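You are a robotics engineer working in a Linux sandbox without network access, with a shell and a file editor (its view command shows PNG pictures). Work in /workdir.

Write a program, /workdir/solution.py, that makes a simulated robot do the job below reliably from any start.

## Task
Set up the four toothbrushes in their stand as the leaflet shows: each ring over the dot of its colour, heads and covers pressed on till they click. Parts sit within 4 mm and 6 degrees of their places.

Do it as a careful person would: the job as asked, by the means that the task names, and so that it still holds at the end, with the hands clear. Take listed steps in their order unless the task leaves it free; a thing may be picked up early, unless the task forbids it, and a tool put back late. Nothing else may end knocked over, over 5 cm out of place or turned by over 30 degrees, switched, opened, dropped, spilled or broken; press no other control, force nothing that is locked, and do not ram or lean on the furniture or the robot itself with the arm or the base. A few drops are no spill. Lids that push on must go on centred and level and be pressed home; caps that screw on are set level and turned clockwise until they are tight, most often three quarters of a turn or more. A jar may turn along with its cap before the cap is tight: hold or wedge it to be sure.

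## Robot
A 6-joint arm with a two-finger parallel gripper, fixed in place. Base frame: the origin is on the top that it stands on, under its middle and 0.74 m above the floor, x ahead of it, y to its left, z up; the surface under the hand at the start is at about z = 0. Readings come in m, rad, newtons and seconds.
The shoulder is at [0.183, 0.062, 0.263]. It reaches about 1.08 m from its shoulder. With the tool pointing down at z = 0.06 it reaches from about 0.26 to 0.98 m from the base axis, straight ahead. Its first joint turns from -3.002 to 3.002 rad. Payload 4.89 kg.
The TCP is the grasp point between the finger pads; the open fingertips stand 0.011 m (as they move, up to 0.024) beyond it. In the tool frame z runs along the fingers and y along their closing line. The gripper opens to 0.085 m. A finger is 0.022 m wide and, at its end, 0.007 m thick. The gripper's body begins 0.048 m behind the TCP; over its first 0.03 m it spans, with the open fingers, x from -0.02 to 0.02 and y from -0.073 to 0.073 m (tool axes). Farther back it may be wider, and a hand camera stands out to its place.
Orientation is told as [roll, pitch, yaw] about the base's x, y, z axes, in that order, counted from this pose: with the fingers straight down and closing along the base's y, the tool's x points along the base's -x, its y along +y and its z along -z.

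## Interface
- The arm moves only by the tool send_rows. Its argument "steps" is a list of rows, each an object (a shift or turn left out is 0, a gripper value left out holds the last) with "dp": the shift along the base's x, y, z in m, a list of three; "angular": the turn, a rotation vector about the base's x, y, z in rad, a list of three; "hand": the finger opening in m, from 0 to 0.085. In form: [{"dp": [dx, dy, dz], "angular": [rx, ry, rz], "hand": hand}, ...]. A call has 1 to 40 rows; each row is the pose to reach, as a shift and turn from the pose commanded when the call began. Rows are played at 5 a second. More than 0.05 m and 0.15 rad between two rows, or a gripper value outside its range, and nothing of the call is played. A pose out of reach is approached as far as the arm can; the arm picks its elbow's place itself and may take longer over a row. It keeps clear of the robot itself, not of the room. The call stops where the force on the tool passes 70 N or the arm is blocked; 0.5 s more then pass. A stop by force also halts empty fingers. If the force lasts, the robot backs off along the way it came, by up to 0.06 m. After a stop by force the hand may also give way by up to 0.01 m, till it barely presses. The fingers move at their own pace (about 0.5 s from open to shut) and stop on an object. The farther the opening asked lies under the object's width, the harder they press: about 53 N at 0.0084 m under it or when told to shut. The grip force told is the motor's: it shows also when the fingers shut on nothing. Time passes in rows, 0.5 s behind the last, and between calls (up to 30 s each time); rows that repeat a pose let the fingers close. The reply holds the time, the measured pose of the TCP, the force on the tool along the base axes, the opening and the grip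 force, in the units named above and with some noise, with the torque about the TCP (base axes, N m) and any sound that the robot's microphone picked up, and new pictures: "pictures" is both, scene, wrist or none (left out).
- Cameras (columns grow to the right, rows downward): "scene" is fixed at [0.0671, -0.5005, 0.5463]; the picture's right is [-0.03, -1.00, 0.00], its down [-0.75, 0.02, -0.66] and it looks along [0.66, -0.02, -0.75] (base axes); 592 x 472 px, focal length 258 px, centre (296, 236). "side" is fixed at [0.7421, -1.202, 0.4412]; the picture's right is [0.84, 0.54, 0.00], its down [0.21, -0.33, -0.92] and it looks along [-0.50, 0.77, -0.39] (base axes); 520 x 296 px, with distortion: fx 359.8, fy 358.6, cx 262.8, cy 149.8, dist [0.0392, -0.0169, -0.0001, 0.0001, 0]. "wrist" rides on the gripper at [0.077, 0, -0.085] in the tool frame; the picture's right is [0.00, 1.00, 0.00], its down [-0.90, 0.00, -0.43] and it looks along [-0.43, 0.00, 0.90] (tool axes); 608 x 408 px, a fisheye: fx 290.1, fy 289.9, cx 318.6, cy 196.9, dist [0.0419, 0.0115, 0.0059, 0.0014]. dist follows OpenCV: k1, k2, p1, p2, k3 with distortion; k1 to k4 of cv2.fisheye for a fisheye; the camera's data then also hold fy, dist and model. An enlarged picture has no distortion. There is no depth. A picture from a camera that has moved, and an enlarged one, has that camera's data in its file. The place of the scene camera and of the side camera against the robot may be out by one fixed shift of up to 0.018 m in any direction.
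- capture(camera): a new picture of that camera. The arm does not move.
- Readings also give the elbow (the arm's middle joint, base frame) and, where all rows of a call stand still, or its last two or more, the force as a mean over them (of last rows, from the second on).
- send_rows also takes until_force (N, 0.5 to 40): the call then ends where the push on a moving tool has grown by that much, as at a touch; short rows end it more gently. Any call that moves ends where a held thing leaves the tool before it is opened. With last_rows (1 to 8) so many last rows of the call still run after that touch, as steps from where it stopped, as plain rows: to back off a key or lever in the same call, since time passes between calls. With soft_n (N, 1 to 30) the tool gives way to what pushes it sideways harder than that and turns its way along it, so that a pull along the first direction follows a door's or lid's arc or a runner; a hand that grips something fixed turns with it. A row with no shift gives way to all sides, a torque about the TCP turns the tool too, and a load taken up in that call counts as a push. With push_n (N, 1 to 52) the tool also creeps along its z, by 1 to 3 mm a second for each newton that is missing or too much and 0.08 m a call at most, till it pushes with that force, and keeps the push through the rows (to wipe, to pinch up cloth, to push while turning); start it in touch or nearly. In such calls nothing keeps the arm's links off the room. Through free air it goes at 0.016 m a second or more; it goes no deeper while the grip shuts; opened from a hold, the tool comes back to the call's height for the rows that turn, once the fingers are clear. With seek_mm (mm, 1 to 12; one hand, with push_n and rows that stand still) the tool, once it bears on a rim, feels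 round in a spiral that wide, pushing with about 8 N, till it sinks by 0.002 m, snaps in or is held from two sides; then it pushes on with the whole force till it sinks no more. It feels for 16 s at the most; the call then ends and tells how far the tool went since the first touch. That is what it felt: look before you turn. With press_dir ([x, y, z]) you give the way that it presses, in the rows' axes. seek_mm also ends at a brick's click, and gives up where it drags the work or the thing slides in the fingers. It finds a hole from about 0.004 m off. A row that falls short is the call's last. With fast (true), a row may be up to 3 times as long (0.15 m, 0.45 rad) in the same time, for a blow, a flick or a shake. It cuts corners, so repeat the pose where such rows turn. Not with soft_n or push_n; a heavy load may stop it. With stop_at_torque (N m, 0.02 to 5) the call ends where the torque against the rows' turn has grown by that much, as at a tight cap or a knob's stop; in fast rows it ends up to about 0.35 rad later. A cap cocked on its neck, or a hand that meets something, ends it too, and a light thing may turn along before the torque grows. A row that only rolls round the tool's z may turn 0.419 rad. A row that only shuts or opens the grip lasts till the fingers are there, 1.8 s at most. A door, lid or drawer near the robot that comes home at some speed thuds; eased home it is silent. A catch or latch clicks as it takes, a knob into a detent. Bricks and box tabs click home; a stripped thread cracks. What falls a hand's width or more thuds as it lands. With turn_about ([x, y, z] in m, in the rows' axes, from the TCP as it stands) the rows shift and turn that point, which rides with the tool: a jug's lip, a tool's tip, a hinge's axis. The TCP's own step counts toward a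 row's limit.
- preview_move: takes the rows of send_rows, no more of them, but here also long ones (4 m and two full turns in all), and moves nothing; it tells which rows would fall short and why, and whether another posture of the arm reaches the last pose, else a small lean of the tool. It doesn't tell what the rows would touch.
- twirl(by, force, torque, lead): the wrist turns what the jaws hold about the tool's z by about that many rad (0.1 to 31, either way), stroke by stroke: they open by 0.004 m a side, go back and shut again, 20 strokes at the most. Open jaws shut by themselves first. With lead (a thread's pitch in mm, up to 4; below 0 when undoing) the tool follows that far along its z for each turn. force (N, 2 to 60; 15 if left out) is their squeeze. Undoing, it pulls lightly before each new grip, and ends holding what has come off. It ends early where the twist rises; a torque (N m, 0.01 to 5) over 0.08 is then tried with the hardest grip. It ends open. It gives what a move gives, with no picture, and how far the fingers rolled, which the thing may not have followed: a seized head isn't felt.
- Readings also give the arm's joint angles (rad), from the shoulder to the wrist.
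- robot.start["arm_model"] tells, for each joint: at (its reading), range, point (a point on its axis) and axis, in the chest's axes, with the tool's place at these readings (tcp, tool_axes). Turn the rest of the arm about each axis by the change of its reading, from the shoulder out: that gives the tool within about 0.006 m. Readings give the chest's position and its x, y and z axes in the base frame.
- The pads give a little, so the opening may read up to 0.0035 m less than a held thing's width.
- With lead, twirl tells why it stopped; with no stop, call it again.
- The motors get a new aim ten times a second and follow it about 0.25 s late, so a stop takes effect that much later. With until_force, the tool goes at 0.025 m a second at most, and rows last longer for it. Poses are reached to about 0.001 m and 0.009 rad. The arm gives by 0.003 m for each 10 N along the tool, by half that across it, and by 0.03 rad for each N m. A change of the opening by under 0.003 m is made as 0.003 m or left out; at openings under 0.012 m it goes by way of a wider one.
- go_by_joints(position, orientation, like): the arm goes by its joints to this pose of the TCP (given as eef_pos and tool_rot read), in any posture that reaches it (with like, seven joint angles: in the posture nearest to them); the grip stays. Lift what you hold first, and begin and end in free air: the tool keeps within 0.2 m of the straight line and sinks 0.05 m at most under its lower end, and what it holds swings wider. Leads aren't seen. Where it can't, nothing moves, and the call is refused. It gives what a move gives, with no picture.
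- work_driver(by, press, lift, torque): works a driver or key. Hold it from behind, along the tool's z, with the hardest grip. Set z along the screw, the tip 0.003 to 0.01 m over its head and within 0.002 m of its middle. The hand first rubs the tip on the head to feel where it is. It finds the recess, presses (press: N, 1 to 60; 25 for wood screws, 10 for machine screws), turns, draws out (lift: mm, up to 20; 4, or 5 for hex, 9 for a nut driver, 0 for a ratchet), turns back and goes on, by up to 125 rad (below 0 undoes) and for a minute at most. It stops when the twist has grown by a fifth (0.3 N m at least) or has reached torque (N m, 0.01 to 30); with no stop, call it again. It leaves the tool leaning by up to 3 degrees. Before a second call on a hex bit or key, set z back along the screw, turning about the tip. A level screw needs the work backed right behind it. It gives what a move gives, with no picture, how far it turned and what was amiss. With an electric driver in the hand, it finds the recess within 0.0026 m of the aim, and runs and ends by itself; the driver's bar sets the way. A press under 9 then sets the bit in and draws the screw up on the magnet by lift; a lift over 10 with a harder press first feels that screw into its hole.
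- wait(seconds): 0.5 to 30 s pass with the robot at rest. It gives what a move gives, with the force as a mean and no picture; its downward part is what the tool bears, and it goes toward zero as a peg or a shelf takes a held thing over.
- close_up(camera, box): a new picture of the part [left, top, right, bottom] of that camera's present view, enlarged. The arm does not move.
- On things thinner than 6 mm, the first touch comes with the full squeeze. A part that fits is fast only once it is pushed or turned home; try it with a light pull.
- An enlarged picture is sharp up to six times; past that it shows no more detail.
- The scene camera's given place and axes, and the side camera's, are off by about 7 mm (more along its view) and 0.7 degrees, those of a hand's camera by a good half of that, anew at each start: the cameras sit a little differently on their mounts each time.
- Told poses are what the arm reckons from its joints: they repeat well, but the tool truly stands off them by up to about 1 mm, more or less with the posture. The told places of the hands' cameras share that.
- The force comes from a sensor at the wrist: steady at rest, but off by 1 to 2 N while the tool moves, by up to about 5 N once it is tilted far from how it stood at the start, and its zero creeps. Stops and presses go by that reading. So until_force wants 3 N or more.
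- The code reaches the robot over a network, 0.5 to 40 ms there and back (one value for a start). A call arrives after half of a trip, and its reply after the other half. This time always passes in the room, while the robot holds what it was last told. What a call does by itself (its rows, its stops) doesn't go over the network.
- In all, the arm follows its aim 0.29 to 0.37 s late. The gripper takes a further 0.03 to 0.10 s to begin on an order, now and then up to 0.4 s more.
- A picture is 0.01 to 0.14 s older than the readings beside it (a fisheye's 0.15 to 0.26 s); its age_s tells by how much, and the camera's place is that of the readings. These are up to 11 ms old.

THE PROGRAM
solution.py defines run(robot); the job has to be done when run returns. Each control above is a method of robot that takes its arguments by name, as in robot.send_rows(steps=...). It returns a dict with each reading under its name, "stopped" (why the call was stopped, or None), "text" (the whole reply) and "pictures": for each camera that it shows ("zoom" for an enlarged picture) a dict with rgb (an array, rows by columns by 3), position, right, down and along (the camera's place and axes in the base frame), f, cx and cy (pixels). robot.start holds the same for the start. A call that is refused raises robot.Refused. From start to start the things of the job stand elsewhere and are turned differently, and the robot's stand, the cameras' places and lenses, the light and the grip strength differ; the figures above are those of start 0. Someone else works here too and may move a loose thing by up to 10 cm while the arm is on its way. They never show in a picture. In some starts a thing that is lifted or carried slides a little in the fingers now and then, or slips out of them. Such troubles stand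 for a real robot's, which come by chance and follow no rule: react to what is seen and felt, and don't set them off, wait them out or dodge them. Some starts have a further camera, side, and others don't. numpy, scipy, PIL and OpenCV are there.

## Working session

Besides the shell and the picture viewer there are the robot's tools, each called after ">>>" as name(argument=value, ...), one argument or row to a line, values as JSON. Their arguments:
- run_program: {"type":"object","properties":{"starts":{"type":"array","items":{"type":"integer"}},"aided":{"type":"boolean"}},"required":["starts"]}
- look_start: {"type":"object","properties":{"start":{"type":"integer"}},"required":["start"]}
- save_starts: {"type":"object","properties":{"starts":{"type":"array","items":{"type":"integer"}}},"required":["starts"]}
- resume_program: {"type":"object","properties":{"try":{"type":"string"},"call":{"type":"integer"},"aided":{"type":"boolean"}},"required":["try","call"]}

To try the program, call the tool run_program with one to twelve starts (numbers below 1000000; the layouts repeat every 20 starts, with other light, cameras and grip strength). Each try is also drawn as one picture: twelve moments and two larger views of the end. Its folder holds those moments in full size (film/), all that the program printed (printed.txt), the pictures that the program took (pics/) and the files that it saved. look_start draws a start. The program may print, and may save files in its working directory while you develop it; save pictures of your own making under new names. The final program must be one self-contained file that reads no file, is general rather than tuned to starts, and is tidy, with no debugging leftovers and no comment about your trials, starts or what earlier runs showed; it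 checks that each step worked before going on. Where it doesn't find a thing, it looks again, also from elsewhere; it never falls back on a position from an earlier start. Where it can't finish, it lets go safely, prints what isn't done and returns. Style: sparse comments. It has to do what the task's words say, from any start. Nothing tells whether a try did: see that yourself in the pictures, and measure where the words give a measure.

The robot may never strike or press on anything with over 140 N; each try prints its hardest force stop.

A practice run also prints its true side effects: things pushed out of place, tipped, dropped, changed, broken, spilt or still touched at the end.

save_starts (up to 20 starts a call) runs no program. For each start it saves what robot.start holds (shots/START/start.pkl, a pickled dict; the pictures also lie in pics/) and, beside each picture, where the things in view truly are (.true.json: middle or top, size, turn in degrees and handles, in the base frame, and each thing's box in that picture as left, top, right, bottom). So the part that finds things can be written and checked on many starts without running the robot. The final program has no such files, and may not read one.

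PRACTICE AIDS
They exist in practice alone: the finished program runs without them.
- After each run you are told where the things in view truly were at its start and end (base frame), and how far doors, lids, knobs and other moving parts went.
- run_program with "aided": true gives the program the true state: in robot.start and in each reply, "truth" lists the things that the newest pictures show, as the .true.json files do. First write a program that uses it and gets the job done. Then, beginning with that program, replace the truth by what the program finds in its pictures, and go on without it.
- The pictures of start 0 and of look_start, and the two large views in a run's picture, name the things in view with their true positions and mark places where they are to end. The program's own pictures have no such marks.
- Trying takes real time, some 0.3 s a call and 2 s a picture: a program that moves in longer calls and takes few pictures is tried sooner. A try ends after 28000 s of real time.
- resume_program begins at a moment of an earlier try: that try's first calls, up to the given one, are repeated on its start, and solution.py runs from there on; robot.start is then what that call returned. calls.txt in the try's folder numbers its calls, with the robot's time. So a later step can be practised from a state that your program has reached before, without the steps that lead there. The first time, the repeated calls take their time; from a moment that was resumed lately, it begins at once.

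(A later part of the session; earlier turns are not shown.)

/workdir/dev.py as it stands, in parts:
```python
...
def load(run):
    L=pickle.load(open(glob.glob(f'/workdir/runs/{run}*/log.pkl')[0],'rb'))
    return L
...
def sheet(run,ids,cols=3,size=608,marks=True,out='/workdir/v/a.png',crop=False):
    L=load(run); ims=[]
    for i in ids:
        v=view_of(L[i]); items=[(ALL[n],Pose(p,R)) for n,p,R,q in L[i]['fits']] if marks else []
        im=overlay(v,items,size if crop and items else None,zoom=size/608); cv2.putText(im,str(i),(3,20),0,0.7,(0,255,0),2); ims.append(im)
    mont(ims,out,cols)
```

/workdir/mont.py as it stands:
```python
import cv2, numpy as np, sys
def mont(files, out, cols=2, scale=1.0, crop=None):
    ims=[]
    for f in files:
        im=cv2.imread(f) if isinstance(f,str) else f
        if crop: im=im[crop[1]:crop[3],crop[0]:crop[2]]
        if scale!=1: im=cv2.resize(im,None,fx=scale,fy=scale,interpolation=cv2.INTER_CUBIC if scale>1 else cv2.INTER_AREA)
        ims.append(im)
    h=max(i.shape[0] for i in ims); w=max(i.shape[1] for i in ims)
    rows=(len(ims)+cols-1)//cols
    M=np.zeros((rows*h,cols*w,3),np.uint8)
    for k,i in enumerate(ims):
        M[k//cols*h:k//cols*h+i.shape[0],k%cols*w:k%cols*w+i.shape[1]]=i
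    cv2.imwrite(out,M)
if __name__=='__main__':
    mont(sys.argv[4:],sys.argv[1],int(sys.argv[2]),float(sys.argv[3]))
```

```bash
cd /workdir && sed -n 1,420p src/h_job.py
```

```text
# ---------------------------------------------------------------- the job

@dataclass(frozen=True)
class Kind:
    """How a part is held and put on. Heights are in m above its foot, `seat` and `gate` above the handle's."""
    width: float
    opening: float
    squeeze: float
    low: float
    high: float
    seat: float
    gate: float
    tiers: tuple
    good_fit: float = 0.52
    faced: bool = False
    clicks: bool = False
    bias: float = 0.0


KINDS = {
    'handle': Kind(0.0267, 0.037, 0.018, 0.086, 0.112, 0.0, 0.028, ((0.0136, 0.113), (0.01, 0.128), (0.002, 0.147)), faced=True),
    'ring': Kind(0.0184, 0.028, 0.012, 0.0012, 0.009, 0.118, 0.127, ((0.0094, 0.009),)),
    'head': Kind(0.013, 0.024, 0.0, 0.008, 0.023, 0.127, 0.147, ((0.009, 0.066),), faced=True, clicks=True),
    'cover': Kind(0.0255, 0.040, 0.017, 0.052, 0.084, 0.112, 0.193, ((0.013, 0.086),), 0.36, clicks=True, bias=0.0015),
}


class Part:
    """`pose` is None while the part is lost; `place` is the hole that it stands in or over."""

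    def __init__(self, name, pose, colour=None):
        self.name, self.pose, self.colour = name, pose, colour
        self.kind, self.shape = KINDS[name], SHAPES[name]
        self.place, self.fast = None, False

    def blocks(self):
        return [post(self.pose.p, radius, self.pose.p[2] + top) for radius, top in self.kind.tiers]

    def ends(self, pose=None):
        box = [(x, y, z) for x in (-1, 1) for y in (-1, 1) for z in (0, 1)]
        return (pose or self.pose)(np.array(box) * (self.shape.radius, self.shape.radius, self.shape.length))


class Job:
    def __init__(self, robot):
        self.robot, self.arm = robot, Arm(robot)
        self.stand, self.dots = None, None
        self.trays, self.fixtures, self.parts = [], [], []
        self.held, self.in_hand = None, None

    # moving about

    def blocks(self, but=None):
        found = [Block(self.stand, STAND_HALF, 0.01, STAND.length)] if self.stand else []
        for tray in self.trays:
            found.append(Block(tray, TRAY_HALF, 0.014, TRAY_RIM))
            if but and but.pose and found[-1].beside(but.pose.p) < -TRAY_WALL:
                found[-1] = Block(tray, TRAY_HALF - TRAY_WALL, 0.012, TRAY_RIM, hollow=True)
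        for part in self.parts:
            if part is not self.held and part is not but and part.pose:
                found += part.blocks()
        return found + self.fixtures

    def others(self, but=None):
        """What may hide a thing from the camera."""
        return [(part.shape, self.arm.tool @ self.in_hand if part is self.held else part.pose)
                for part in self.parts if part is not but and part.pose]

    def route(self, goal, joints):
        """Poses from here to the goal, high enough over all that is known, turning where the arm has room."""
        arm = self.arm
        start, end = tool_angles(arm.tool.R), tool_angles(goal.R)
        swing = joints[0] - joints[5] - arm.joints[0] + arm.joints[5]
        end[0] = start[0] + swing + wrap(end[0] - start[0] - swing)
        sweep = np.abs(end - start).sum()
        hub = (arm.tool.p + goal.p) / 2
        if sweep > 0.4:
            out = (hub - arm.pivots[0]) * (1, 1, 0)
            hub = hub - out + unit(out) * np.clip(np.linalg.norm(out), 0.42, 0.7)
        line = np.vstack([np.linspace(arm.tool.p, hub, 50, endpoint=False), np.linspace(hub, goal.p, 51)])
        radius = np.linalg.norm((line[1:] - arm.pivots[0])[:, :2], axis=1)
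        turns = np.clip(np.minimum(radius - 0.36, 0.76 - radius), 1e-3, 0.04)
        turns /= turns.sum()
        effort = np.maximum(np.linalg.norm(np.diff(line, axis=0), axis=1) / 0.04, turns * sweep / 0.135) + 1e-6
        table = np.c_[line, start + np.r_[0, np.cumsum(turns)][:, None] * (end - start)]
        marks = np.linspace(0, effort.sum(), int(effort.sum()) + 2)
        poses = [Pose(row[:3], tool_axes(*row[3:])) for row in interp1d(np.r_[0, np.cumsum(effort)], table.T,
                                                                        fill_value='extrapolate')(marks).T]
        hull = hand_points(arm.opening)
        if self.held:
            hull = np.vstack([hull, body_points(self.held.shape, self.in_hand)])
        rise = rise_needed(np.array([pose(hull) for pose in poses]), self.blocks(), 0.018)
        heights = np.array([pose.p[2] for pose in poses]) + np.maximum(rise + (0.02 if self.held else 0.011), 0)
        needed = np.pad(np.where(rise > -0.03, heights, 0), 2, 'edge')
        heights = np.maximum(heights, np.lib.stride_tricks.sliding_window_view(needed, 5).max(1))
        heights = np.minimum(np.maximum.accumulate(heights), np.maximum.accumulate(heights[::-1])[::-1])
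        poses = [Pose([*pose.p[:2], z], pose.R) for pose, z in zip(poses, heights)]
        return poses[:1] * (2 if heights[0] > arm.tool.p[2] + 0.002 else 0) + poses[1:] + [poses[-1], goal]

    def travel(self, goal):
        joints = self.arm.solve(goal)
        if joints is not None:
            if apart(goal, self.arm.tool) < 0.006 and self.arm.follow([goal], hold=0):
                return
            for _ in range(3):
                if self.arm.follow(self.route(goal, joints), step=0.045, hold=1):
                    return
        raise Trouble('the arm could not get there')

    def viewpoint(self, point, distance, yaw, lean):
        eye = Pose((0, 0, 0), tool_axes(yaw, lean)) @ self.arm.eye_in_tool
        return Pose(point - distance * eye.R @ unit(np.array([0, -0.15, 1])) - eye.p, tool_axes(yaw, lean))

    def look_at(self, point, distance, yaw=None, lean=15 * DEG):
        """Points the wrist camera at the place, from as near that direction as the arm allows."""
        yaw = tool_angles(self.arm.tool.R)[0] if yaw is None else yaw
        if not self.held:
            self.arm.opening = 0.085
        for off, tip in sorted(itertools.product(np.arange(-6, 6) * np.pi / 6, (0, -0.4, 0.3, -0.7)),
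                               key=lambda c: abs(c[0]) + 3 * abs(c[1])):
            goal = self.viewpoint(point, distance, yaw + off, lean + tip)
            if clearance(goal(hand_points(self.arm.opening)), self.blocks()) > 0.015 and self.arm.reaches(goal):
                return self.travel(goal)
        raise Trouble('the arm could not look there')

    # taking stock

    def fixed_views(self):
        return [View(self.robot.capture(camera=name)['pictures'][name])
                for name in ('scene', 'side') if name in self.robot.start['pictures']]

    def guesses(self, shape):
        """Rough places of the stand or the trays: first from the start's pictures, then from new ones."""
        for _, pose in find_slabs(View(self.robot.start['pictures']['scene']), shape, 1 if shape is STAND else 2):
            yield pose
        for views in (lambda: [self.arm.picture()], self.fixed_views):
            found = [slab for view in views() for slab in find_slabs(view, shape, 3)]
            yield from (pose for merit, pose in sorted(found, key=lambda slab: -slab[0]) if merit > 0.45)

    def survey(self):
        scene = View(self.robot.start['pictures']['scene'])
        self.fence([pose for _, pose in find_slabs(scene, TRAY, 2)])
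        self.find_stand()
        self.calibrate()
        self.find_trays()

    def fence(self, trays):
        """Until their contents are known, trays count as tall. The leaflet stands behind them."""
        self.fixtures = [Block(tray, TRAY_HALF + 0.02, 0.01, 0.155) for tray in trays]
        back = min([tray.p[0] - TRAY_HALF[0] for tray in trays], default=self.arm.tool.p[0]) - 0.13
        self.fixtures.append(Block(upright((back - 0.3, -0.6, 0)), (0.3, 0.3), 0.01, 0.295))

    def find_stand(self):
        for guess in self.guesses(STAND):
            self.look_at(guess.at(STAND.length), 0.3, self.arm.easy_yaw(guess.p))
            view = self.arm.picture()
            near = [pose for _, pose in find_slabs(view, STAND, 1)]
            for start in near + [guess]:
                pose, share = fit_level(STAND, start, view, 0.024, 6 * DEG)
                pose, dots = read_dots(pose, view)
                if share > 0.4 and dots:
                    self.stand, self.dots = pose, dots
                    return
        raise Trouble('the stand was not found')

    def calibrate(self):
        """Looks at the stand's dots from several sides to learn how the wrist camera really sits."""
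        arm, sightings = self.arm, []
        middle = arm.easy_yaw(self.stand.p)
        for off, lean, distance in ((0, 0, 0.22), (100, 5, 0.24), (50, 40, 0.26), (-50, -15, 0.27), (-110, 20, 0.26)):
            self.look_at(self.stand.at(STAND.length), distance, middle + off * DEG, lean * DEG)
            view = arm.picture(self.stand(DOTS.reshape(-1, 3) * (1.5, 1.2, 1)))
            pose, share = fit_level(STAND, self.stand, view, 0.016, 3 * DEG, spread=(0.02, 0.02, 0.02, 0.05, 0.05, 0.1))
            if share > 0.5:
                sightings.append((view, view.project(pose(DOTS.reshape(-1, 3)))))
        if len(sightings) < 4:
            raise Trouble('the stand\'s dots were not seen well enough')
        arm.mount, self.stand, _ = calibrate(sightings, self.stand)

    def find_trays(self):
        found = {}
        for guess in self.guesses(TRAY):
            if any(np.linalg.norm(guess.p - tray.p) < 0.12 for tray in found.values()):
                continue
            self.look_at(guess.p, 0.34, 0.0)
            view = self.arm.picture()
            near = [pose for _, pose in find_slabs(view, TRAY, 2) if np.linalg.norm(pose.p - guess.p) < 0.12]
            tray, share = max((fit_level(TRAY, start, view, 0.02, 4.5 * DEG) for start in near + [guess]),
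                              key=lambda fit: fit[1])
            if share < 0.25:
                continue
            view = self.arm.picture(tray(np.vstack(TRAY.lines)))
            tray, _ = fit_level(TRAY, tray, view, 0.003, 1.2 * DEG, fine=True)
            scores = [(sum(search(SHAPES[name], [side @ upright(slot)], lattice(2 * MM, MM), view, MM)[1] for slot in row),
                       name, side) for name, row in (('handle', BACK_ROW), ('head', FRONT_ROW))
                      for side in (tray, tray.spun(np.pi))]
            _, name, side = max(scores, key=lambda score: score[0])
            found[name] = side
            if len(found) == 2:
                break
        else:
            raise Trouble('the two trays were not found')
        self.trays = [found['handle'], found['head']]
        self.parts = [Part(name, tray @ upright(slot)) for name, tray, row in
                      (('handle', self.trays[0], BACK_ROW), ('head', self.trays[1], FRONT_ROW),
                       ('cover', self.trays[1], BACK_ROW)) for slot in row]
        self.parts += [Part('ring', None, colour) for colour in self.dots]
        self.furnish()

    def furnish(self):
        """The trays with their cups and pegs, the leaflet behind them and the tub at the end of the row."""
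        self.fence(self.trays)
        self.fixtures = self.fixtures[-1:]
        self.fixtures += [post(self.trays[0](slot), 0.017, CUP_TOP) for slot in BACK_ROW]
        self.fixtures += [post(self.trays[1](slot), 0.003, 0.02) for slot in FRONT_ROW]
        outward = np.sign(self.trays[0].inverse()(self.trays[1].p)[1]) * -Y
        self.fixtures.append(Block(self.trays[0] @ upright(outward * 0.29 - X * 0.1), (0.16, 0.13), 0.01, 0.1))

    def floor(self, point):
        inside = [Block(tray, TRAY_HALF, 0.014, 0).beside(point) < 0 for tray in self.trays]
        return TRAY_FLOOR if any(inside) else 0.0

    def find_rings(self):
        middle = self.trays[0]((0.06, 0, 0))
        self.look_at(middle, 0.3, 0.0)
        view = self.arm.picture()
        dots = unit(self.stand(np.vstack([DOTS, SIDE_DOTS]).reshape(-1, 3)) - view.pose.p)
        for ring in self.parts:
            if ring.name == 'ring' and ring.place is None:
                fits = [search(ring.shape, [upright([*blob[:2], self.floor(blob)], self.trays[0].yaw)],
                               lattice(4 * MM, 0.5 * MM), view, 0.5 * MM)
                        for blob in ring_blobs(view, middle, 0.25, self.dots[ring.colour])
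                        if np.linalg.norm(dots - unit(blob - view.pose.p), axis=1).min() > 0.025]
                if fits:
                    ring.pose = max(fits, key=lambda fit: fit[1])[0]

    def locate(self, part):
        """Looks closely at a standing part and corrects its pose; tells whether it is there."""
        view = self.arm.picture(np.vstack([part.ends() + 0.008 * way for way in (X, -X, Y, -Y)]))
        others, fits = self.others(part), []
        spread = (0.01, 0.01, 1e-4, 0.003, 0.003, 0.3 if part.kind.faced else 1e-4)
        for spins in ([0], np.arange(-180, 180, 8) * DEG) if part.name == 'head' else ([0],):
            pose, _ = search(part.shape, [part.pose.spun(a) for a in spins], lattice(8 * MM, 0.7 * MM), view, 0.5 * MM, others)
            fits.append(refine(part.shape, self.best_spin(part, pose, view), [view], spread, others=others))
            if fits[-1][1] > part.kind.good_fit:
                break
        pose, share = max(fits, key=lambda fit: fit[1])
        if share < 0.65 * part.kind.good_fit:
            return False
        pose = part.name == 'handle' and see_button(pose, view) or pose
        part.pose = upright(pose.p, pose.yaw)
        return True

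    def best_spin(self, part, pose, view, swing=16 * DEG):
        if part.name != 'head':
            return pose
        poses = [pose.spun(a) for a in lattice(swing, 4 * DEG, [(1,)])[:, 0]]
        return search(part.shape, poses, lattice(MM, 0.5 * MM, np.eye(3)), view, 0.3 * MM)[0]

    def confirm(self, part):
        """Makes sure that the part stands where it should, if need be from another side."""
        if not self.locate(part):
            self.look_at(part.pose.at(part.shape.length / 2), 0.2, tool_angles(self.arm.tool.R)[0] + 1, -5 * DEG)
            if not self.locate(part):
                raise Trouble('it is not where it was')

    # taking a part

    def home(self, part, place):
        return self.stand @ upright(HOLES[place] + Z * part.kind.seat)

    def room(self, tools, part, pose):
        """The clearance of the open hand at each of the tool poses, taken round the part at that pose."""
        near = [block for block in self.blocks(part) if block.top > pose.p[2] + part.kind.low - MM
                and block.beside(pose.p) < 0.2 and (block.beside(pose.p) > 0 or block.top > pose.at(part.kind.high)[2])]
        hand = hand_points(part.kind.opening)
        return clearance(np.array([tool(hand) for tool in tools]), near)

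    def rise(self, part):
        return max(0.04, part.shape.length - part.kind.low + 0.014)

    def plan_grip(self, part, goal):
        """The best way to hold the part, as the tool's pose in the part's frame."""
        kind, tip = part.kind, finger_tip(part.kind.width)
        line = np.linspace(kind.low, kind.high, 12)[:, None] * Z
        grips, costs = [], []
        for azimuth, lean, offset in itertools.product(np.arange(24) * 15 * DEG, np.array([0, 12, -12, 22, -22, 32, -32]) * DEG,
                                                       np.arange(-12, 13, 3) * MM):
            axes = tool_axes(azimuth, lean)
            grip = Pose(turn(Z * azimuth)[:, 0] * offset + Z * (kind.low + 0.011 * abs(np.sin(lean))) - axes[:, 2] * tip, axes)
            x, _, z = grip.inverse()(line).T
            touch = (np.abs(x) < 0.0085) & (z < tip + 1e-6) & (z > tip - 0.036)
            on_button = part.name == 'handle' and abs(np.sin(azimuth)) > 0.75
            if touch.mean() > 0.55 and not on_button:
                grips.append(grip)
                costs.append(abs(lean) * 6 + 4 * (1 - touch.mean()) + 250 * abs(x[touch].mean())
                             + (2 if kind.faced else 0.3) * np.cos(azimuth))
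        room = self.room([part.pose @ grip for grip in grips], part, part.pose)
        if kind.faced:
            room = np.minimum(room, self.room([goal @ grip for grip in grips], part, goal))
        costs = np.array(costs) + (np.maximum(0.008 - room, 0) / 0.0025) ** 2
        for i in np.argsort(costs):
            tool = part.pose @ grips[i]
            there = [goal.shifted(Z * z) @ grips[i] for z in (0, 0.06)] if kind.faced else []
            if room[i] > 0.5 * MM and self.arm.reaches(*there, tool.shifted(Z * self.rise(part)), tool):
                return grips[i]
        raise Trouble('there is no way to take hold of it')

    def pick(self, part, goal):
        arm, kind = self.arm, part.kind
        for _ in range(3):
            grip, before = self.plan_grip(part, goal), part.pose
            arm.opening = kind.opening
            self.travel((part.pose @ grip).shifted(Z * self.rise(part)))
            self.confirm(part)
            if arm.opening == kind.opening and apart(part.pose, before) < 0.003:
                break
        tool, arm.opening = part.pose @ grip, kind.opening
        self.travel(tool.shifted(Z * self.rise(part)))
        if not arm.follow([tool], step=0.005, hold=1, until_force=5):
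            raise Trouble('the fingers met something on the way down')
        arm.grip(kind.squeeze)
        if abs(arm.width - kind.width) > 0.003:
            raise Trouble('the fingers did not close on it')
        self.held, self.in_hand = part, arm.tool.inverse() @ part.pose
        self.in_hand.p[1] = 0

    # putting it on

    def best_turn(self, part, goal):
        """The goal, turned as little as the hand needs; a round part goes on with the camera in front."""
        spins = np.arange(-18, 18) * 10 * DEG
        tools = [goal.spun(a) @ self.in_hand.inverse() for a in spins]
        room = self.room(tools, part, goal)
        if part.kind.faced:
            costs = np.abs(spins) + 10 * (room < 2 * MM)
        else:
            costs = (np.maximum(0.012 - room, 0) / 0.003) ** 2 + [np.cos(tool_angles(tool.R)[0] - self.stand.yaw) for tool in tools]
        for i in np.argsort(costs):
            if self.arm.reaches(tools[i].shifted(Z * (part.kind.gate - part.kind.seat + 0.03)), tools[i]):
                return spins[i]
        raise Trouble('its place is out of reach')

    def see_held(self, view):
        """Measures how the part now sits in the fingers; tells by how much it has moved, if that shows."""
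        part, tool = self.held, self.arm.tool
        before = tool @ self.in_hand
        pads = tool((0, 0, 0.012))
        frame = np.array([np.cross(tool.R[:, 1], before.R[:, 2]), tool.R[:, 1], before.R[:, 2]]).T
        spread = (0.002, 0.001, 0.002, 0.01, 0.02, 0.2 if part.kind.faced else 1e-4)
        across = lattice(1.5 * MM, 0.5 * MM, frame.T[1:2])
        fits = []
        for tilt, reach, slide in ((0, 2, 0), (0, 4, 14), (3, 3, 8), (-3, 3, 8), (7, 3, 8), (-7, 3, 8), (12, 3, 8), (-12, 3, 8)):
            R = turn(tool.R[:, 1] * tilt * DEG)
            shifts = combine(across, lattice(reach * MM, 0.6 * MM, frame.T[:1]), lattice(slide * MM, 2 * MM, frame.T[2:]))
            pose, _ = search(part.shape, [Pose(pads + R @ (before.p - pads), R @ before.R)], shifts, view, 0.5 * MM)
            fits.append(refine(part.shape, self.best_spin(part, pose, view, 48 * DEG), [view], spread, frame=frame))
            if fits[-1][1] > part.kind.good_fit:
                break
        pose, share = max(fits, key=lambda fit: fit[1])
        if share < 0.65 * part.kind.good_fit:
            return None
        pose = part.name == 'handle' and see_button(pose, view) or pose
        self.in_hand = tool.inverse() @ pose
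        return apart(pose, before)

    def member(self, name, place):
        return next((part for part in self.parts if part.name == name and part.place == place), None)

    def see_target(self, part, place, view):
        """Where the part's way in truly is, as a shift from where it should be."""
        if part.name == 'handle':
            pose, share = fit_level(STAND, self.stand, view, 0.006, 1.5 * DEG, self.others())
            if share < 0.4:
                raise Trouble('the stand is not where it was')
            return (pose(HOLES[place]) - self.stand(HOLES[place])) * (1, 1, 0)
        below = self.member('head' if part.name == 'cover' else 'handle', place)
        others = self.others(below)
        pose, _ = search(below.shape, [below.pose], lattice(4 * MM, 0.5 * MM), view, 0.4 * MM, others)
        pose, share = refine(below.shape, pose, [view], (0.002, 0.002, 1e-4, 0.003, 0.003, 0.05), others=others)
        if share < 0.6 * below.kind.good_fit:
            raise Trouble('the brush is not where it was')
        return (pose.at(part.kind.gate - below.kind.seat) - self.stand(HOLES[place])) * (1, 1, 0)

    def carry(self, part, place):
        """Brings the part over its place and measures both. Returns the pose that it is to take."""
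        arm, kind, home = self.arm, part.kind, self.home(part, place)
        goal = home.spun(self.best_turn(part, home))
        for higher in (0, 0.006, 0.012, 0.003):
            self.travel(goal.shifted(Z * (kind.gate - kind.seat + 0.028 + higher)) @ self.in_hand.inverse())
            if arm.width < kind.width - 0.004:
                raise Dropped('the fingers are empty')
            below = self.stand(DOTS[place]) if part.name == 'handle' else part.ends(goal.shifted(-0.015 * Z))
            view = arm.picture(np.vstack([part.ends(arm.tool @ self.in_hand), below]))
            moved = self.see_held(view)
            off = self.see_target(part, place, view)
            if moved is not None and moved < 0.003:
                break
            if kind.faced:
                goal = home.spun(self.best_turn(part, home))
        return goal.shifted(off)

    def height(self, goal):
        return (self.arm.tool @ self.in_hand).p[2] - goal.p[2]

    def enter(self, part, goal):
        """Lowers the part through its way in; tells whether it went. A cover keeps off the bristles at first."""
        arm, kind = self.arm, part.kind
        bias = self.stand.R[:, 0] * kind.bias
        above = goal.shifted(bias + Z * (kind.gate - kind.seat + 2 * MM)) @ self.in_hand.inverse()
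        arm.follow([above], step=0.02, hold=1)
        arm.settle(above, self.in_hand.p)
        free = arm.force[2]
        arm.shift(-6 * MM * Z)
        if arm.force[2] - free < 3:
            last = 0.009 if kind.clicks else -0.004
            arm.follow([arm.tool.shifted(Z * (last - self.height(goal)) - bias)], step=0.003, hold=1, until_force=5)
            if self.height(goal) < max(last, -0.002) + 0.0045:
```

```bash
cd /workdir && sed -n '421,900p' src/h_job.py
```

```text
                return True
        arm.follow([above], step=0.02, hold=0)
        return False

    def put(self, part, place):
        """Where the part meets an edge, the robot looks again and feels round for the way in."""
        circle = np.array([(np.cos(a), np.sin(a), 0) for a in np.arange(6) * np.pi / 3]) * MM
        part.place = None
        for offsets in ([0], [0, *circle], [0, *2 * circle]):
            goal = self.carry(part, place)
            if any(self.enter(part, goal.shifted(off)) for off in offsets):
                part.place = place
                return
        raise Trouble('it would not go in')

    def twist(self, angle):
        """Turns the held part about its axis, as far towards that angle as the hand can follow."""
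        part, held = self.held, self.arm.tool @ self.in_hand
        tools = [held.spun(a) @ self.in_hand.inverse() for a in np.linspace(0, angle, int(abs(angle) / 0.1) + 2)[1:]]
        free = [room > MM and self.arm.solve(tool) is not None for tool, room in zip(tools, self.room(tools, part, held))]
        tools = tools[:(free + [False]).index(False)]
        if tools:
            self.arm.follow(tools, hold=1)

    def face(self, part):
        """Turns the part on its place to face the front; tells whether it does."""
        for _ in range(3):
            seen = self.see_held(self.arm.picture(part.ends(self.arm.tool @ self.in_hand))) is not None
            angle = wrap(self.stand.yaw - (self.arm.tool @ self.in_hand).yaw)
            if abs(angle) > DEG:
                self.twist(angle)
            if abs(angle) < 3 * DEG:
                return True
        return False

    def press(self, part):
        arm, home = self.arm, self.home(part, part.place)
        free, clicks = arm.force[2], arm.clicks
        while arm.force[2] - free < (10 if arm.clicks > clicks else 52) and self.height(home) > -0.007:
            arm.shift(-4 * MM * Z)
        part.fast = arm.clicks > clicks
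        arm.send([Pose([*arm.aim.p[:2], arm.tool.p[2]], arm.aim.R)] * 2)

    def release(self, part):
        arm, held = self.arm, self.arm.tool @ self.in_hand
        part.pose = upright(held.p, held.yaw)
        if part.place is not None and (part.fast or not part.kind.clicks):
            part.pose.p[2] = self.home(part, part.place).p[2]
        self.held = None
        arm.grip(part.kind.opening)
        arm.follow([arm.tool.shifted(Z * self.rise(part))], step=0.02, hold=1)

    def sits_right(self, part):
        home = self.home(part, part.place)
        turned = part.kind.faced and abs(wrap(part.pose.yaw - home.yaw)) > 3 * DEG
        return np.linalg.norm(part.pose.p - home.p) < 3 * MM and not turned and part.fast == part.kind.clicks

    def choose(self, name, place):
        colour = list(self.dots)[place]
        free = [part for part in self.parts if part.name == name and part.place is None and part.colour in (None, colour)]
        return self.held or self.member(name, place) or min(free, key=lambda part: np.linalg.norm(part.pose.p - self.stand.p))

    def install(self, name, place):
        for _ in range(3):
            part = self.choose(name, place)
            if not self.held:
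                self.pick(part, self.home(part, place))
            if part.place is None or name == 'ring':
                self.put(part, place)
            if (not part.kind.faced or self.face(part)) and part.kind.clicks and not part.fast:
                self.press(part)
            self.release(part)
            self.confirm(part)
            if self.sits_right(part):
                return
        raise Trouble('it does not sit right')

    def work(self):
        self.survey()
        for name in KINDS:
            if name == 'ring':
                self.find_rings()
            for place in range(len(HOLES)):
                self.install(name, place)


def run(robot):
    Job(robot).work()
```

```bash
cd /workdir && ls runs | tail -5; cat runs/019_start1/trace.txt | cut -c1-200; cat runs/019_start1/calls.txt | tail -8 | cut -c1-400
```

```text
016_start0
017_start0
018_start0
019_start0
019_start1
  0  > work
  0   > survey
  0    > find_stand
  1     . 18 rows [ 228.3 -588.3  238.2] F [0.3 0.1 0.2] w 85.3  
  2     picture 0
  2     fit stand [ 239. -540.   -0.] yaw -17.5 tilt 0.0 share 0.23 | err [1.  2.  0.2] yaw -0.5 (tilt 0)
  2     fit stand [ 239. -540.   -0.] yaw -17.5 tilt 0.0 share 0.24 | err [1.  2.  0.2] yaw -0.5 (tilt 0)
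  3     picture 1
  4     . 4 rows [ 242.9 -577.1  237.9] F [ 0.2  0.  -0.1] w 85.3  
  5     picture 2
  5     fit stand [ 239.5 -539.5   -0. ] yaw -17.3 tilt 0.0 share 0.23 | err [1.5 2.5 0.2] yaw -0.3 (tilt 0)
  5     fit stand [ 239.5 -539.5   -0. ] yaw -17.3 tilt 0.0 share 0.23 | err [1.5 2.5 0.2] yaw -0.3 (tilt 0)
  6     . 12 rows [ 404.1 -750.   237.9] F [ 0.3 -0.2  0.4] w 85.3  
  7     picture 3
  7     fit stand [ 247.3 -553.    -0. ] yaw -16.0 tilt 0.0 share 0.25 | err [  9.3 -11.    0.2] yaw 1.0 (tilt 0)
  7     fit stand [ 421.9 -739.8    0. ] yaw 57.0 tilt 0.0 share 0.06 | err [ 183.9 -197.8    0.3] yaw 74.0 (tilt 0)
  8     . 20 rows [ 121.3 -821.9  238.8] F [0.7 0.7 0.1] w 85.3  
  9     picture 4
  9     fit stand [ 228.5 -546.1   -0. ] yaw -16.0 tilt 0.0 share 0.23 | err [-9.5 -4.1  0.2] yaw 1.0 (tilt 0)
  9     fit stand [ 113.6 -807.7    0. ] yaw -5.0 tilt 0.0 share 0.06 | err [-124.4 -265.7    0.3] yaw 12.0 (tilt 0)
 10     picture 5
 11     picture 6
 12     . 12 rows [ 228.  -588.9  238. ] F [ 0.3  0.2 -0.1] w 85.3  
 13     picture 7
 13     fit stand [ 238.6 -539.9   -0. ] yaw -17.2 tilt 0.0 share 0.24 | err [0.6 2.1 0.2] yaw -0.2 (tilt 0)
 13     fit stand [ 238.6 -539.9   -0. ] yaw -17.3 tilt 0.0 share 0.24 | err [0.6 2.1 0.2] yaw -0.3 (tilt 0)
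 20     . 17 rows [  33.5 -165.1  243.7] F [0.4 0.5 0.2] w 85.3  
 21     . 4 rows [  33.5 -165.2  242.6] F [0.2 0.8 0.3] w 85.3  
 22     . 4 rows [  33.5 -165.2  242.6] F [0.4 0.8 0.3] w 85.3  
 22     ! Trouble('the arm could not get there')
 22    ! Trouble('the arm could not get there')
 22   ! Trouble('the arm could not get there')
 22  Traceback (most recent call last):
  File "solution.py", line 1293, in run
    try: _run(_Robot(robot))
         ~~~~^^^^^^^^^^^^^^^
  File "solution.py", line 1222, in run
    Job(robot).work()
    ~~~~~~~~~~~~~~~^^
  File "solution.py", line 1280, in g
    out=f(s,*a,**k)
  File "solution.py", line 1213, in work
    self.survey()
    ~~~~~~~~~~~^^
  File "solution.py", line 1280, in g
    out=f(s,*a,**k)
  File "solution.py", line 859, in survey
    self.find_stand()
    ~~~~~~~~~~~~~~~^^
  File "solution.py", line 1280, in g
    out=f(s,*a,**k)
  File "solution.py", line 871, in find_stand
    self.look_at(guess.at(STAND.length), 0.3, self.arm.easy_yaw(guess.p))
    ~~~~~~~~~~~~^^^^^^^^^^^^^^^^^^^^^^^^^^^^^^^^^^^^^^^^^^^^^^^^^^^^^^^^^
  File "solution.py", line 839, in look_at
    return self.travel(goal)
           ~~~~~~~~~~~^^^^^^
  File "solution.py", line 824, in travel
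    raise Trouble('the arm could not get there')
<run_path>.Trouble: the arm could not get there

15 22.5 s preview_move
16 22.6 s preview_move
17 22.6 s preview_move
18 22.6 s preview_move
19 22.6 s preview_move
20 26.6 s send_rows
21 27.5 s send_rows
22 28.4 s send_rows
```

```bash
cd /workdir && cat runs/019_start0/trace.txt | cut -c1-190 | head -420 | grep -v '^ *[0-9]* *picture' | tail -300
```

```text
 34     > locate handle
 35      fit handle [ 434.  -445.2    7.8] yaw 112.9 tilt 0.0 share 0.67 | err [-0.1  0.8 -0.7] yaw -0.1 (tilt 0)
 35      = True
 35    > sits_right handle
 35     = True
 35   > install handle 1
 35    > pick handle
 35     > plan_grip handle
 35      = grip [  0.   0. 110.] [180.   0.   0.]
 36     . 19 rows [ 246.9 -760.5  189.3] F [ 0.2 -0.2  0.7] w 37.5  
 36     > confirm handle
 36      > locate handle
 37       fit handle [ 246.9 -759.8    4.4] yaw 0.1 tilt 0.0 share 0.66 | err [-0.1  0.2 -0.1] yaw 0.1 (tilt 0)
 37       = True
 38     . 1 rows [ 247.  -760.5  189.3] F [0.  0.2 0.3] w 37.5  
 39     . 16 rows [ 247.1 -759.7  114.8] F [-0.5  0.   0.5] w 37.5  
 40     . 3 rows [ 247.1 -759.7  115.1] F [0.  0.4 3.3] w 26.7  
 40    > put handle 1
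 40     > carry handle 1
 40      > best_turn handle
 40       = 0.0000
 41      . 21 rows [ 378.9 -468.1  174.6] F [ 0.1 -0.3 -1.2] w 26.7  
 42      > see_held 
 42       fit handle [ 379.5 -468.7   63.7] yaw 112.4 tilt 0.1 share 0.67 | err [-0.5  0.2 -0.8] yaw 0.4 (tilt 0)
 42       = 0.0005
 42      > see_target handle 1 
 42       fit stand [ 350.9 -480.2   -0.2] yaw 112.6 tilt 0.0 share 0.92 | err [-0.1  0.8  0.1] yaw -0.4 (tilt 0)
 42       = [-0.2 -0.2  0. ]
 42      = [ 378.6 -468.7    7.8] yaw 112.6 tilt 0.0
 42     > enter handle
 43      . 3 rows [ 377.9 -468.   148.3] F [-0.3 -0.3 -0.9] w 26.7  
 44      . 2 rows [ 377.8 -468.   142.4] F [ 0.4 -0.6 -0.3] w 26.7  
 45      . 11 rows [ 377.9 -467.9  118.6] F [ 0.2 -0.6  0.1] w 26.7  stopped in row 11: the force on the tool changed by as much as was ask
 45      = True
 45    > face handle
 46     > see_held 
 46      fit handle [ 378.4 -468.4    7.9] yaw 112.9 tilt 0.2 share 0.61 | err [-0.4  0.4 -0.6] yaw -0.1 (tilt 0)
 46      = 0.0002
 46     = True
 46    > release handle
 47     . 3 rows [ 378.  -467.9  118.6] F [ 0.2 -0.2 -0.3] w 37.5  
 48     . 5 rows [ 377.6 -467.5  193.9] F [ 0.2 -0.4 -0.2] w 37.5  
 48    > confirm handle
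 48     > locate handle
 49      fit handle [ 378.7 -468.4    7.8] yaw 113.0 tilt 0.0 share 0.64 | err [-0.3  0.6 -0.7] yaw -0.0 (tilt 0)
 49      = True
 49    > sits_right handle
 49     = True
 49   > install handle 2
 49    > pick handle
 49     > plan_grip handle
 49      = grip [  0.   0. 110.] [180.   0.   0.]
 50     . 21 rows [ 247.1 -821.1  189.2] F [-0.1  0.3 -0.5] w 37.5  
 50     > confirm handle
 50      > locate handle
 51       fit handle [ 246.5 -819.9    4.4] yaw 0.1 tilt 0.0 share 0.63 | err [-0.5  0.1 -0.1] yaw 0.1 (tilt 0)
 51       = True
 52     . 1 rows [ 247.  -820.2  189. ] F [-0.3  0.5 -0.3] w 37.5  
 53     . 16 rows [ 246.1 -820.1  114.8] F [-0.4 -0.1  0. ] w 37.5  
 54     . 3 rows [ 246.3 -820.1  115. ] F [-0.3  0.1  0.4] w 26.7  
 54    > put handle 2
 54     > carry handle 2
 54      > best_turn handle
 54       = 0.0000
 55      . 22 rows [ 324.1 -491.3  174.1] F [ 0.2 -0.3 -1.3] w 26.7  
 56      > see_held 
 56       fit handle [ 324.1 -492.2   63.3] yaw 112.3 tilt 0.5 share 0.70 | err [ 0.5  0.3 -0.2] yaw 0.3 (tilt 1)
 56       = 0.0012
 56      > see_target handle 2 
 56       fit stand [ 351.4 -480.    -0.2] yaw 112.6 tilt 0.0 share 0.95 | err [0.4 1.  0.1] yaw -0.4 (tilt 0)
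 56       = [0.3 0.  0. ]
 56      = [ 323.7 -491.5    7.8] yaw 112.6 tilt 0.0
 56     > enter handle
 57      . 3 rows [ 323.  -491.2  148.2] F [-0.3 -0.2 -0.8] w 26.7  
 58      . 2 rows [ 323.1 -492.3  148.5] F [-0.1  0.2 -0.6] w 26.7  
 59      . 2 rows [ 323.  -492.3  142.9] F [-0.3  0.1 -0.9] w 26.7  
 60      . 11 rows [ 323.1 -492.4  118.3] F [ 0.2 -0.4  1.1] w 26.7  stopped in row 11: the force on the tool changed by as much as was ask
 60      = True
 60    > face handle
 61     > see_held 
 61      fit handle [ 324.2 -491.2    8. ] yaw 112.8 tilt 0.7 share 0.60 | err [-0.   1.  -0.5] yaw -0.2 (tilt 1)
 61      = 0.0005
 61     = True
 61    > release handle
 62     . 3 rows [ 323.1 -492.4  118.3] F [ 0.2 -0.5  0.6] w 37.5  
 63     . 5 rows [ 323.2 -492.1  193.5] F [-0.3 -0.3 -0.2] w 37.5  
 63    > confirm handle
 63     > locate handle
 64      fit handle [ 324.  -491.2    7.8] yaw 112.8 tilt 0.1 share 0.64 | err [-0.1  0.8 -0.7] yaw -0.2 (tilt 0)
 64      = True
 64    > sits_right handle
 64     = True
 64   > install handle 3
 64    > pick handle
 64     > plan_grip handle
 64      = grip [ -2.6   1.5 110. ] [150.   0.   0.]
 65     . 26 rows [ 244.1 -879.2  189.1] F [0.  0.2 0.1] w 37.5  
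 65     > confirm handle
 65      > locate handle
 66       fit handle [ 246.3 -879.5    4.4] yaw -0.0 tilt 0.1 share 0.63 | err [-0.8 -0.6 -0.1] yaw -0.0 (tilt 0)
 66       = True
 67     . 1 rows [ 244.2 -878.1  189.9] F [ 0.4 -0.2  0.6] w 37.5  
 68     . 17 rows [ 243.3 -878.   113.9] F [ 0.2 -0.8  0.5] w 37.5  
 69     . 3 rows [ 243.3 -878.   114.1] F [-0.3 -0.4  0.5] w 26.5  
 69    > put handle 3
 69     > carry handle 3
 69      > best_turn handle
 69       = 0.0000
 70      . 24 rows [ 267.8 -518.3  174.2] F [-0.3 -0.2 -0.6] w 26.5  
 71      > see_held 
 71       fit handle [ 268.4 -514.7   65.1] yaw 112.9 tilt 0.4 share 0.64 | err [0.6 0.8 0.6] yaw -0.1 (tilt 0)
 71       = 0.0016
 71      > see_target handle 3 
 71       fit stand [ 351.4 -479.7   -0.2] yaw 112.6 tilt 0.0 share 0.97 | err [0.4 1.3 0.1] yaw -0.4 (tilt 0)
 71       = [0.3 0.2 0. ]
 71      = [ 268.4 -514.4    7.8] yaw 112.6 tilt 0.0
 71     > enter handle
 72      . 3 rows [ 266.7 -516.8  146.1] F [ 0.  -0.6 -0.8] w 26.5  
 73      . 2 rows [ 267.4 -517.7  147.6] F [-0.2 -0.2 -0.6] w 26.5  
 74      . 2 rows [ 267.5 -517.9  141.7] F [ 0.  -0.2 -1.2] w 26.5  
 75      . 11 rows [ 267.6 -517.6  117.5] F [-0.1  0.1  1.4] w 26.5  stopped in row 11: the force on the tool changed by as much as was ask
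 75      = True
 75    > face handle
 76     > see_held 
 76      fit handle [ 268.3 -514.3    8. ] yaw 112.8 tilt 0.4 share 0.61 | err [ 0.5  1.2 -0.5] yaw 0.8 (tilt 0)
 76      = 0.0006
 76     = True
 76    > release handle
 77     . 3 rows [ 267.6 -517.6  117.4] F [0.1 0.1 0.9] w 37.2  
 78     . 5 rows [ 267.4 -517.7  192.2] F [-0.1 -0.1 -0.4] w 37.2  
 78    > confirm handle
 78     > locate handle
 79      fit handle [ 268.3 -514.3    7.8] yaw 112.8 tilt 0.1 share 0.62 | err [ 0.2  0.6 -0.7] yaw 0.8 (tilt 0)
 79      = True
 79    > sits_right handle
 79     = True
 79   > find_rings
 80    . 21 rows [ 387.2 -790.6  199.2] F [-1.1 -0.2  0.3] w 85.3  
 81   > install ring 0
 81    > pick bluering
 81     > plan_grip bluering
 81      = grip [ 0.   0.  25.6] [180.   0.   0.]
 82     . 24 rows [ 343.8 -673.1  120.7] F [-0.1  0.   0.1] w 27.5  
 83     . 9 rows [ 410.1 -815.7   64.1] F [ 0.4 -0.2  0.2] w 27.5  
 83     > confirm bluering
 83      > locate bluering
 84       fit ring [ 408.  -815.2    0. ] yaw 0.1 tilt 0.0 share 0.89 | err [-1.  -0.2  0.2] yaw -20.9 (tilt 0)
 84       = True
 85     . 1 rows [ 406.9 -815.5   66.7] F [-0.1 -0.3 -1. ] w 27.5  
 86     . 10 rows [ 408.3 -815.2   25.5] F [-0.1  0.3 -0.1] w 27.5  
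 87     . 3 rows [ 408.3 -815.2   25.6] F [-0.3 -0.4  0.7] w 18.0  
 87    > put bluering 0
 87     > carry bluering 0
 87      > best_turn bluering
 87       = 0.5236
 88      . 26 rows [ 434.1 -444.8  188.4] F [-0.1  0.1  0. ] w 18.0  
 89      > see_held 
 89       fit ring [ 434.1 -444.7  164.1] yaw 142.6 tilt 0.6 share 0.76 | err [-0.8  1.3  0.2] yaw -20.4 (tilt 0)
 89       = 0.0016
 89      > see_target bluering 0 
 89       fit handle [ 434.  -445.2    7.8] yaw 112.9 tilt 0.0 share 0.72 | err [-0.   0.8 -0.7] yaw -0.1 (tilt 0)
 89       = [-0.3  0.3  0. ]
 89      = [ 434.  -445.2  125.8] yaw 142.6 tilt 0.0
 89     > enter bluering
 90      . 3 rows [ 433.9 -445.4  161.3] F [ 0.1 -0.3  0.7] w 18.0  
 91      . 2 rows [ 433.8 -445.2  155.3] F [-0.3 -0.5  0.4] w 18.0  
 92      . 5 rows [ 434.1 -445.6  151.2] F [ 0.2 -0.4  0.5] w 18.0  stopped in row 5: the force on the tool changed by as much as was aske
 92      = True
 92    > release bluering
 93     . 3 rows [ 434.1 -445.6  151.1] F [ 0.2 -0.2 -0.1] w 28.0  
 94     . 3 rows [ 434.  -445.6  191.2] F [-0.1 -0.2 -0.5] w 28.0  
 94    > confirm bluering
 94     > locate bluering
 95      fit ring [ 434.4 -445.8  125.8] yaw 142.6 tilt 0.0 share 0.91 | err [ 0.4  0.2 -0. ] yaw -20.4 (tilt 0)
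 95      = True
 95    > sits_right bluering
 95     = True
 95   > install ring 1
 95    > pick pinkring
 95     > plan_grip pinkring
 95      = grip [-1.6  5.8 25.6] [-75.   0.   0.]
 96     . 16 rows [ 321.9 -876.5   69.8] F [-0.4  0.   0.2] w 28.0  
 96     > confirm pinkring
 96      > locate pinkring
 97       fit ring [ 322.4 -880.3    4.4] yaw 0.1 tilt 0.0 share 0.88 | err [-0.6 -0.3  0.6] yaw 0.1 (tilt 0)
 97       = True
 98     . 1 rows [ 320.9 -874.8   69.7] F [-0.1 -0.6 -0.4] w 28.0  
 99     . 9 rows [ 321.  -874.3   30.4] F [-0.3 -0.2  0.2] w 28.0  
100     . 3 rows [ 321.  -874.4   30.6] F [ 0.  -0.1  0.3] w 18.5  
100    > put pinkring 1
100     > carry pinkring 1
100      > best_turn pinkring
100       = -1.7453
101      . 18 rows [ 375.8 -463.   188.7] F [ 0.1 -0.4  0.2] w 18.5  
102      > see_held 
102       fit ring [ 378.6 -467.8  164. ] yaw 12.7 tilt 0.3 share 0.62 | err [-0.4  1.2  0.2] yaw -0.3 (tilt 0)
102       = 0.0017
102      > see_target pinkring 1 
102       fit handle [ 378.5 -468.8    7.8] yaw 113.0 tilt 0.0 share 0.68 | err [-0.5  0.2 -0.7] yaw -0.0 (tilt 0)
102       = [-0.4 -0.3  0. ]
102      = [ 378.5 -468.8  125.8] yaw 12.6 tilt 0.0
102     > enter pinkring
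103      . 3 rows [ 375.7 -464.1  161.5] F [-0.5 -0.1 -0.4] w 18.5  
104      . 2 rows [ 375.8 -464.2  161.6] F [-0.3  0.1 -0.2] w 18.5  
105      . 2 rows [ 375.8 -464.2  155.1] F [-0.1  0.2  0. ] w 18.5  
106      . 5 rows [ 375.9 -464.7  151.7] F [0.  0.3 0.1] w 18.5  stopped in row 5: the force on the tool changed by as much as was aske
106      = True
106    > release pinkring
107     . 3 rows [ 375.9 -464.7  151.6] F [ 0.3  0.2 -0.7] w 28.5  
108     . 3 rows [ 375.9 -464.7  191.8] F [ 0.3 -0.5 -0.3] w 28.5  
108    > confirm pinkring
108     > locate pinkring
109      fit ring [ 379.1 -469.4  125.8] yaw 12.7 tilt 0.0 share 0.86 | err [ 0.1  0.6 -0. ] yaw -0.3 (tilt 0)
109      = True
109    > sits_right pinkring
109     = True
109   > install ring 2
109    > pick greenring
109     > plan_grip greenring
109      = grip [ 0.   0.  25.6] [180.   0.   0.]
110     . 19 rows [ 322.  -700.1   69.6] F [-0.1  0.9  0.2] w 28.5  
110     > confirm greenring
110      > locate greenring
111       fit ring [ 322.2 -699.4    4.4] yaw 0.1 tilt 0.0 share 0.84 | err [-0.8  0.6  0.5] yaw 0.1 (tilt 0)
111       = True
112     . 1 rows [ 322.  -700.1   69.6] F [ 0.1  0.2 -0.2] w 28.5  
113     . 9 rows [ 322.  -699.3   30.6] F [-0.6 -0.2  0.7] w 28.5  
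114     . 3 rows [ 322.1 -699.2   30.6] F [-0.6 -0.3  0.6] w 18.5  
114    > put greenring 2
114     > carry greenring 2
114      > best_turn greenring
114       = -1.3963
115      . 14 rows [ 323.6 -490.7  189.3] F [ 0.2 -0.3  0. ] w 18.5  
116      > see_held 
116       fit ring [ 324.2 -490.6  163.7] yaw 32.6 tilt 0.5 share 0.65 | err [ 0.1  0.4 -0.1] yaw 0.6 (tilt 0)
116       = 0.0010
116      > see_target greenring 2 
116       fit handle [ 323.8 -491.4    7.8] yaw 112.8 tilt 0.1 share 0.68 | err [-0.3  0.7 -0.7] yaw -0.2 (tilt 0)
116       = [0.2 0.2 0. ]
116      = [ 323.7 -491.3  125.8] yaw 32.6 tilt 0.0
116     > enter greenring
117      . 3 rows [ 323.3 -491.5  162.1] F [-0.2 -0.3  0.3] w 18.5  
118      . 2 rows [ 323.6 -491.8  156.1] F [ 0.2 -0.1 -0.1] w 18.5  
119      . 4 rows [ 323.7 -491.7  152. ] F [0.6 0.2 0.2] w 18.5  stopped in row 4: the force on the tool changed by as much as was aske
119      = True
119    > release greenring
120     . 3 rows [ 323.8 -491.7  152. ] F [ 0.6  0.2 -0.6] w 28.5  
121     . 4 rows [ 323.7 -491.7  192.1] F [-0.3 -0.5 -0.5] w 28.5  
121    > confirm greenring
121     > locate greenring
122      fit ring [ 324.  -492.1  125.8] yaw 32.6 tilt 0.0 share 0.82 | err [-0.1 -0.1 -0. ] yaw 0.6 (tilt 0)
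122      = True
122    > sits_right greenring
122     = True
122   > install ring 3
122    > pick orangering
122     > plan_grip orangering
122      = grip [-6.   0.  25.6] [180.   0.   0.]
123     NEW orange marker ring [ 318. -732.    8.] -18.0 0
123     . 13 rows [ 341.7 -816.3   69.8] F [-0.5  0.3 -0.3] w 28.5  
123     > confirm orangering
123      > locate orangering
124       fit ring [ 353.5 -816.8    4.4] yaw 0.1 tilt 0.0 share 0.14 | err [ 35.5 -84.8   0.5] yaw 108.1 (tilt 0)
124       = False
125      . 17 rows [ 342.8 -824.1  116.4] F [-0.6  0.2 -0.2] w 84.8  
125      > locate orangering
126       fit ring [ 353.6 -808.8    4.4] yaw 0.1 tilt 0.0 share 0.15 | err [ 35.6 -76.8   0.5] yaw 108.1 (tilt 0)
126       = False
126      ! Trouble('it is not where it was')
126     ! Trouble('it is not where it was')
126    ! Trouble('it is not where it was')
126   ! Trouble('it is not where it was')
126  Traceback (most recent call last):
  File "solution.py", line 1293, in run
    try: _run(_Robot(robot))
         ~~~~^^^^^^^^^^^^^^^
  File "solution.py", line 1222, in run
    Job(robot).work()
    ~~~~~~~~~~~~~~~^^
  File "solution.py", line 1280, in g
    out=f(s,*a,**k)
  File "solution.py", line 1218, in work
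    self.install(name, place)
    ~~~~~~~~~~~~^^^^^^^^^^^^^
  File "solution.py", line 1280, in g
    out=f(s,*a,**k)
  File "solution.py", line 1201, in install
    self.pick(part, self.home(part, place))
    ~~~~~~~~~^^^^^^^^^^^^^^^^^^^^^^^^^^^^^^
  File "solution.py", line 1280, in g
    out=f(s,*a,**k)
  File "solution.py", line 1031, in pick
    self.confirm(part)
    ~~~~~~~~~~~~^^^^^^
  File "solution.py", line 1280, in g
    out=f(s,*a,**k)
  File "solution.py", line 981, in confirm
    raise Trouble('it is not where it was')
<run_path>.Trouble: it is not where it was
```

```bash
cd /workdir && mkdir -p v && python3 -c "
from dev import *
sheet('019_start1',[0,2],cols=2,size=900,marks=False,out='/workdir/v/a.png')
L=load('019_start1')
for l in L[:1]:
  for t in l['truth']: print(t)
"
```

```text
{'name': 'toothbrush stand', 'centre': [0.238, -0.542, 0.018], 'size': [0.25, 0.076, 0.036], 'yaw': 73.0, 'tilt': 0, 'foot_top_z': [0.0, 0.036]}
{'name': 'toothbrush handle', 'centre': [0.197, -0.93, 0.078], 'size': [0.027, 0.027, 0.147], 'yaw': 90.0, 'tilt': 0, 'foot_top_z': [0.004, 0.151]}
{'name': 'blue marker ring', 'centre': [0.243, -0.785, 0.008], 'size': [0.019, 0.018, 0.009], 'yaw': -2.0, 'tilt': 0, 'foot_top_z': [0.004, 0.013]}
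{'name': 'toothbrush handle', 'centre': [0.197, -0.87, 0.078], 'size': [0.027, 0.027, 0.147], 'yaw': 90.0, 'tilt': 0, 'foot_top_z': [0.004, 0.151]}
{'name': 'pink marker ring', 'centre': [0.273, -0.93, 0.008], 'size': [0.019, 0.018, 0.009], 'yaw': 90.0, 'tilt': 0, 'foot_top_z': [0.004, 0.013]}
{'name': 'toothbrush handle', 'centre': [0.197, -0.81, 0.078], 'size': [0.027, 0.027, 0.147], 'yaw': 90.0, 'tilt': 0, 'foot_top_z': [0.004, 0.151]}
{'name': 'green marker ring', 'centre': [0.273, -0.75, 0.008], 'size': [0.019, 0.018, 0.009], 'yaw': 90.0, 'tilt': 0, 'foot_top_z': [0.004, 0.013]}
{'name': 'toothbrush handle', 'centre': [0.197, -0.75, 0.078], 'size': [0.027, 0.027, 0.147], 'yaw': 90.0, 'tilt': 0, 'foot_top_z': [0.004, 0.151]}
{'name': 'orange marker ring', 'centre': [0.339, -0.781, 0.004], 'size': [0.019, 0.018, 0.009], 'yaw': -108.0, 'tilt': 0, 'foot_top_z': [0.0, 0.009]}
{'name': 'sonic brush head', 'centre': [0.268, -0.352, 0.037], 'size': [0.013, 0.015, 0.066], 'yaw': 84.0, 'tilt': 0, 'foot_top_z': [0.004, 0.07]}
{'name': 'travel cover', 'centre': [0.191, -0.343, 0.047], 'size': [0.026, 0.026, 0.086], 'yaw': 84.0, 'tilt': 0, 'foot_top_z': [0.004, 0.091]}
{'name': 'sonic brush head', 'centre': [0.274, -0.292, 0.037], 'size': [0.013, 0.015, 0.066], 'yaw': 84.0, 'tilt': 0, 'foot_top_z': [0.004, 0.07]}
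{'name': 'travel cover', 'centre': [0.198, -0.284, 0.047], 'size': [0.026, 0.026, 0.086], 'yaw': 84.0, 'tilt': 0, 'foot_top_z': [0.004, 0.091]}
{'name': 'sonic brush head', 'centre': [0.281, -0.232, 0.037], 'size': [0.013, 0.015, 0.066], 'yaw': 84.0, 'tilt': 0, 'foot_top_z': [0.004, 0.07]}
{'name': 'travel cover', 'centre': [0.204, -0.224, 0.047], 'size': [0.026, 0.026, 0.086], 'yaw': 84.0, 'tilt': 0, 'foot_top_z': [0.004, 0.091]}
{'name': 'sonic brush head', 'centre': [0.287, -0.173, 0.037], 'size': [0.013, 0.015, 0.066], 'yaw': 84.0, 'tilt': 0, 'foot_top_z': [0.004, 0.07]}
```

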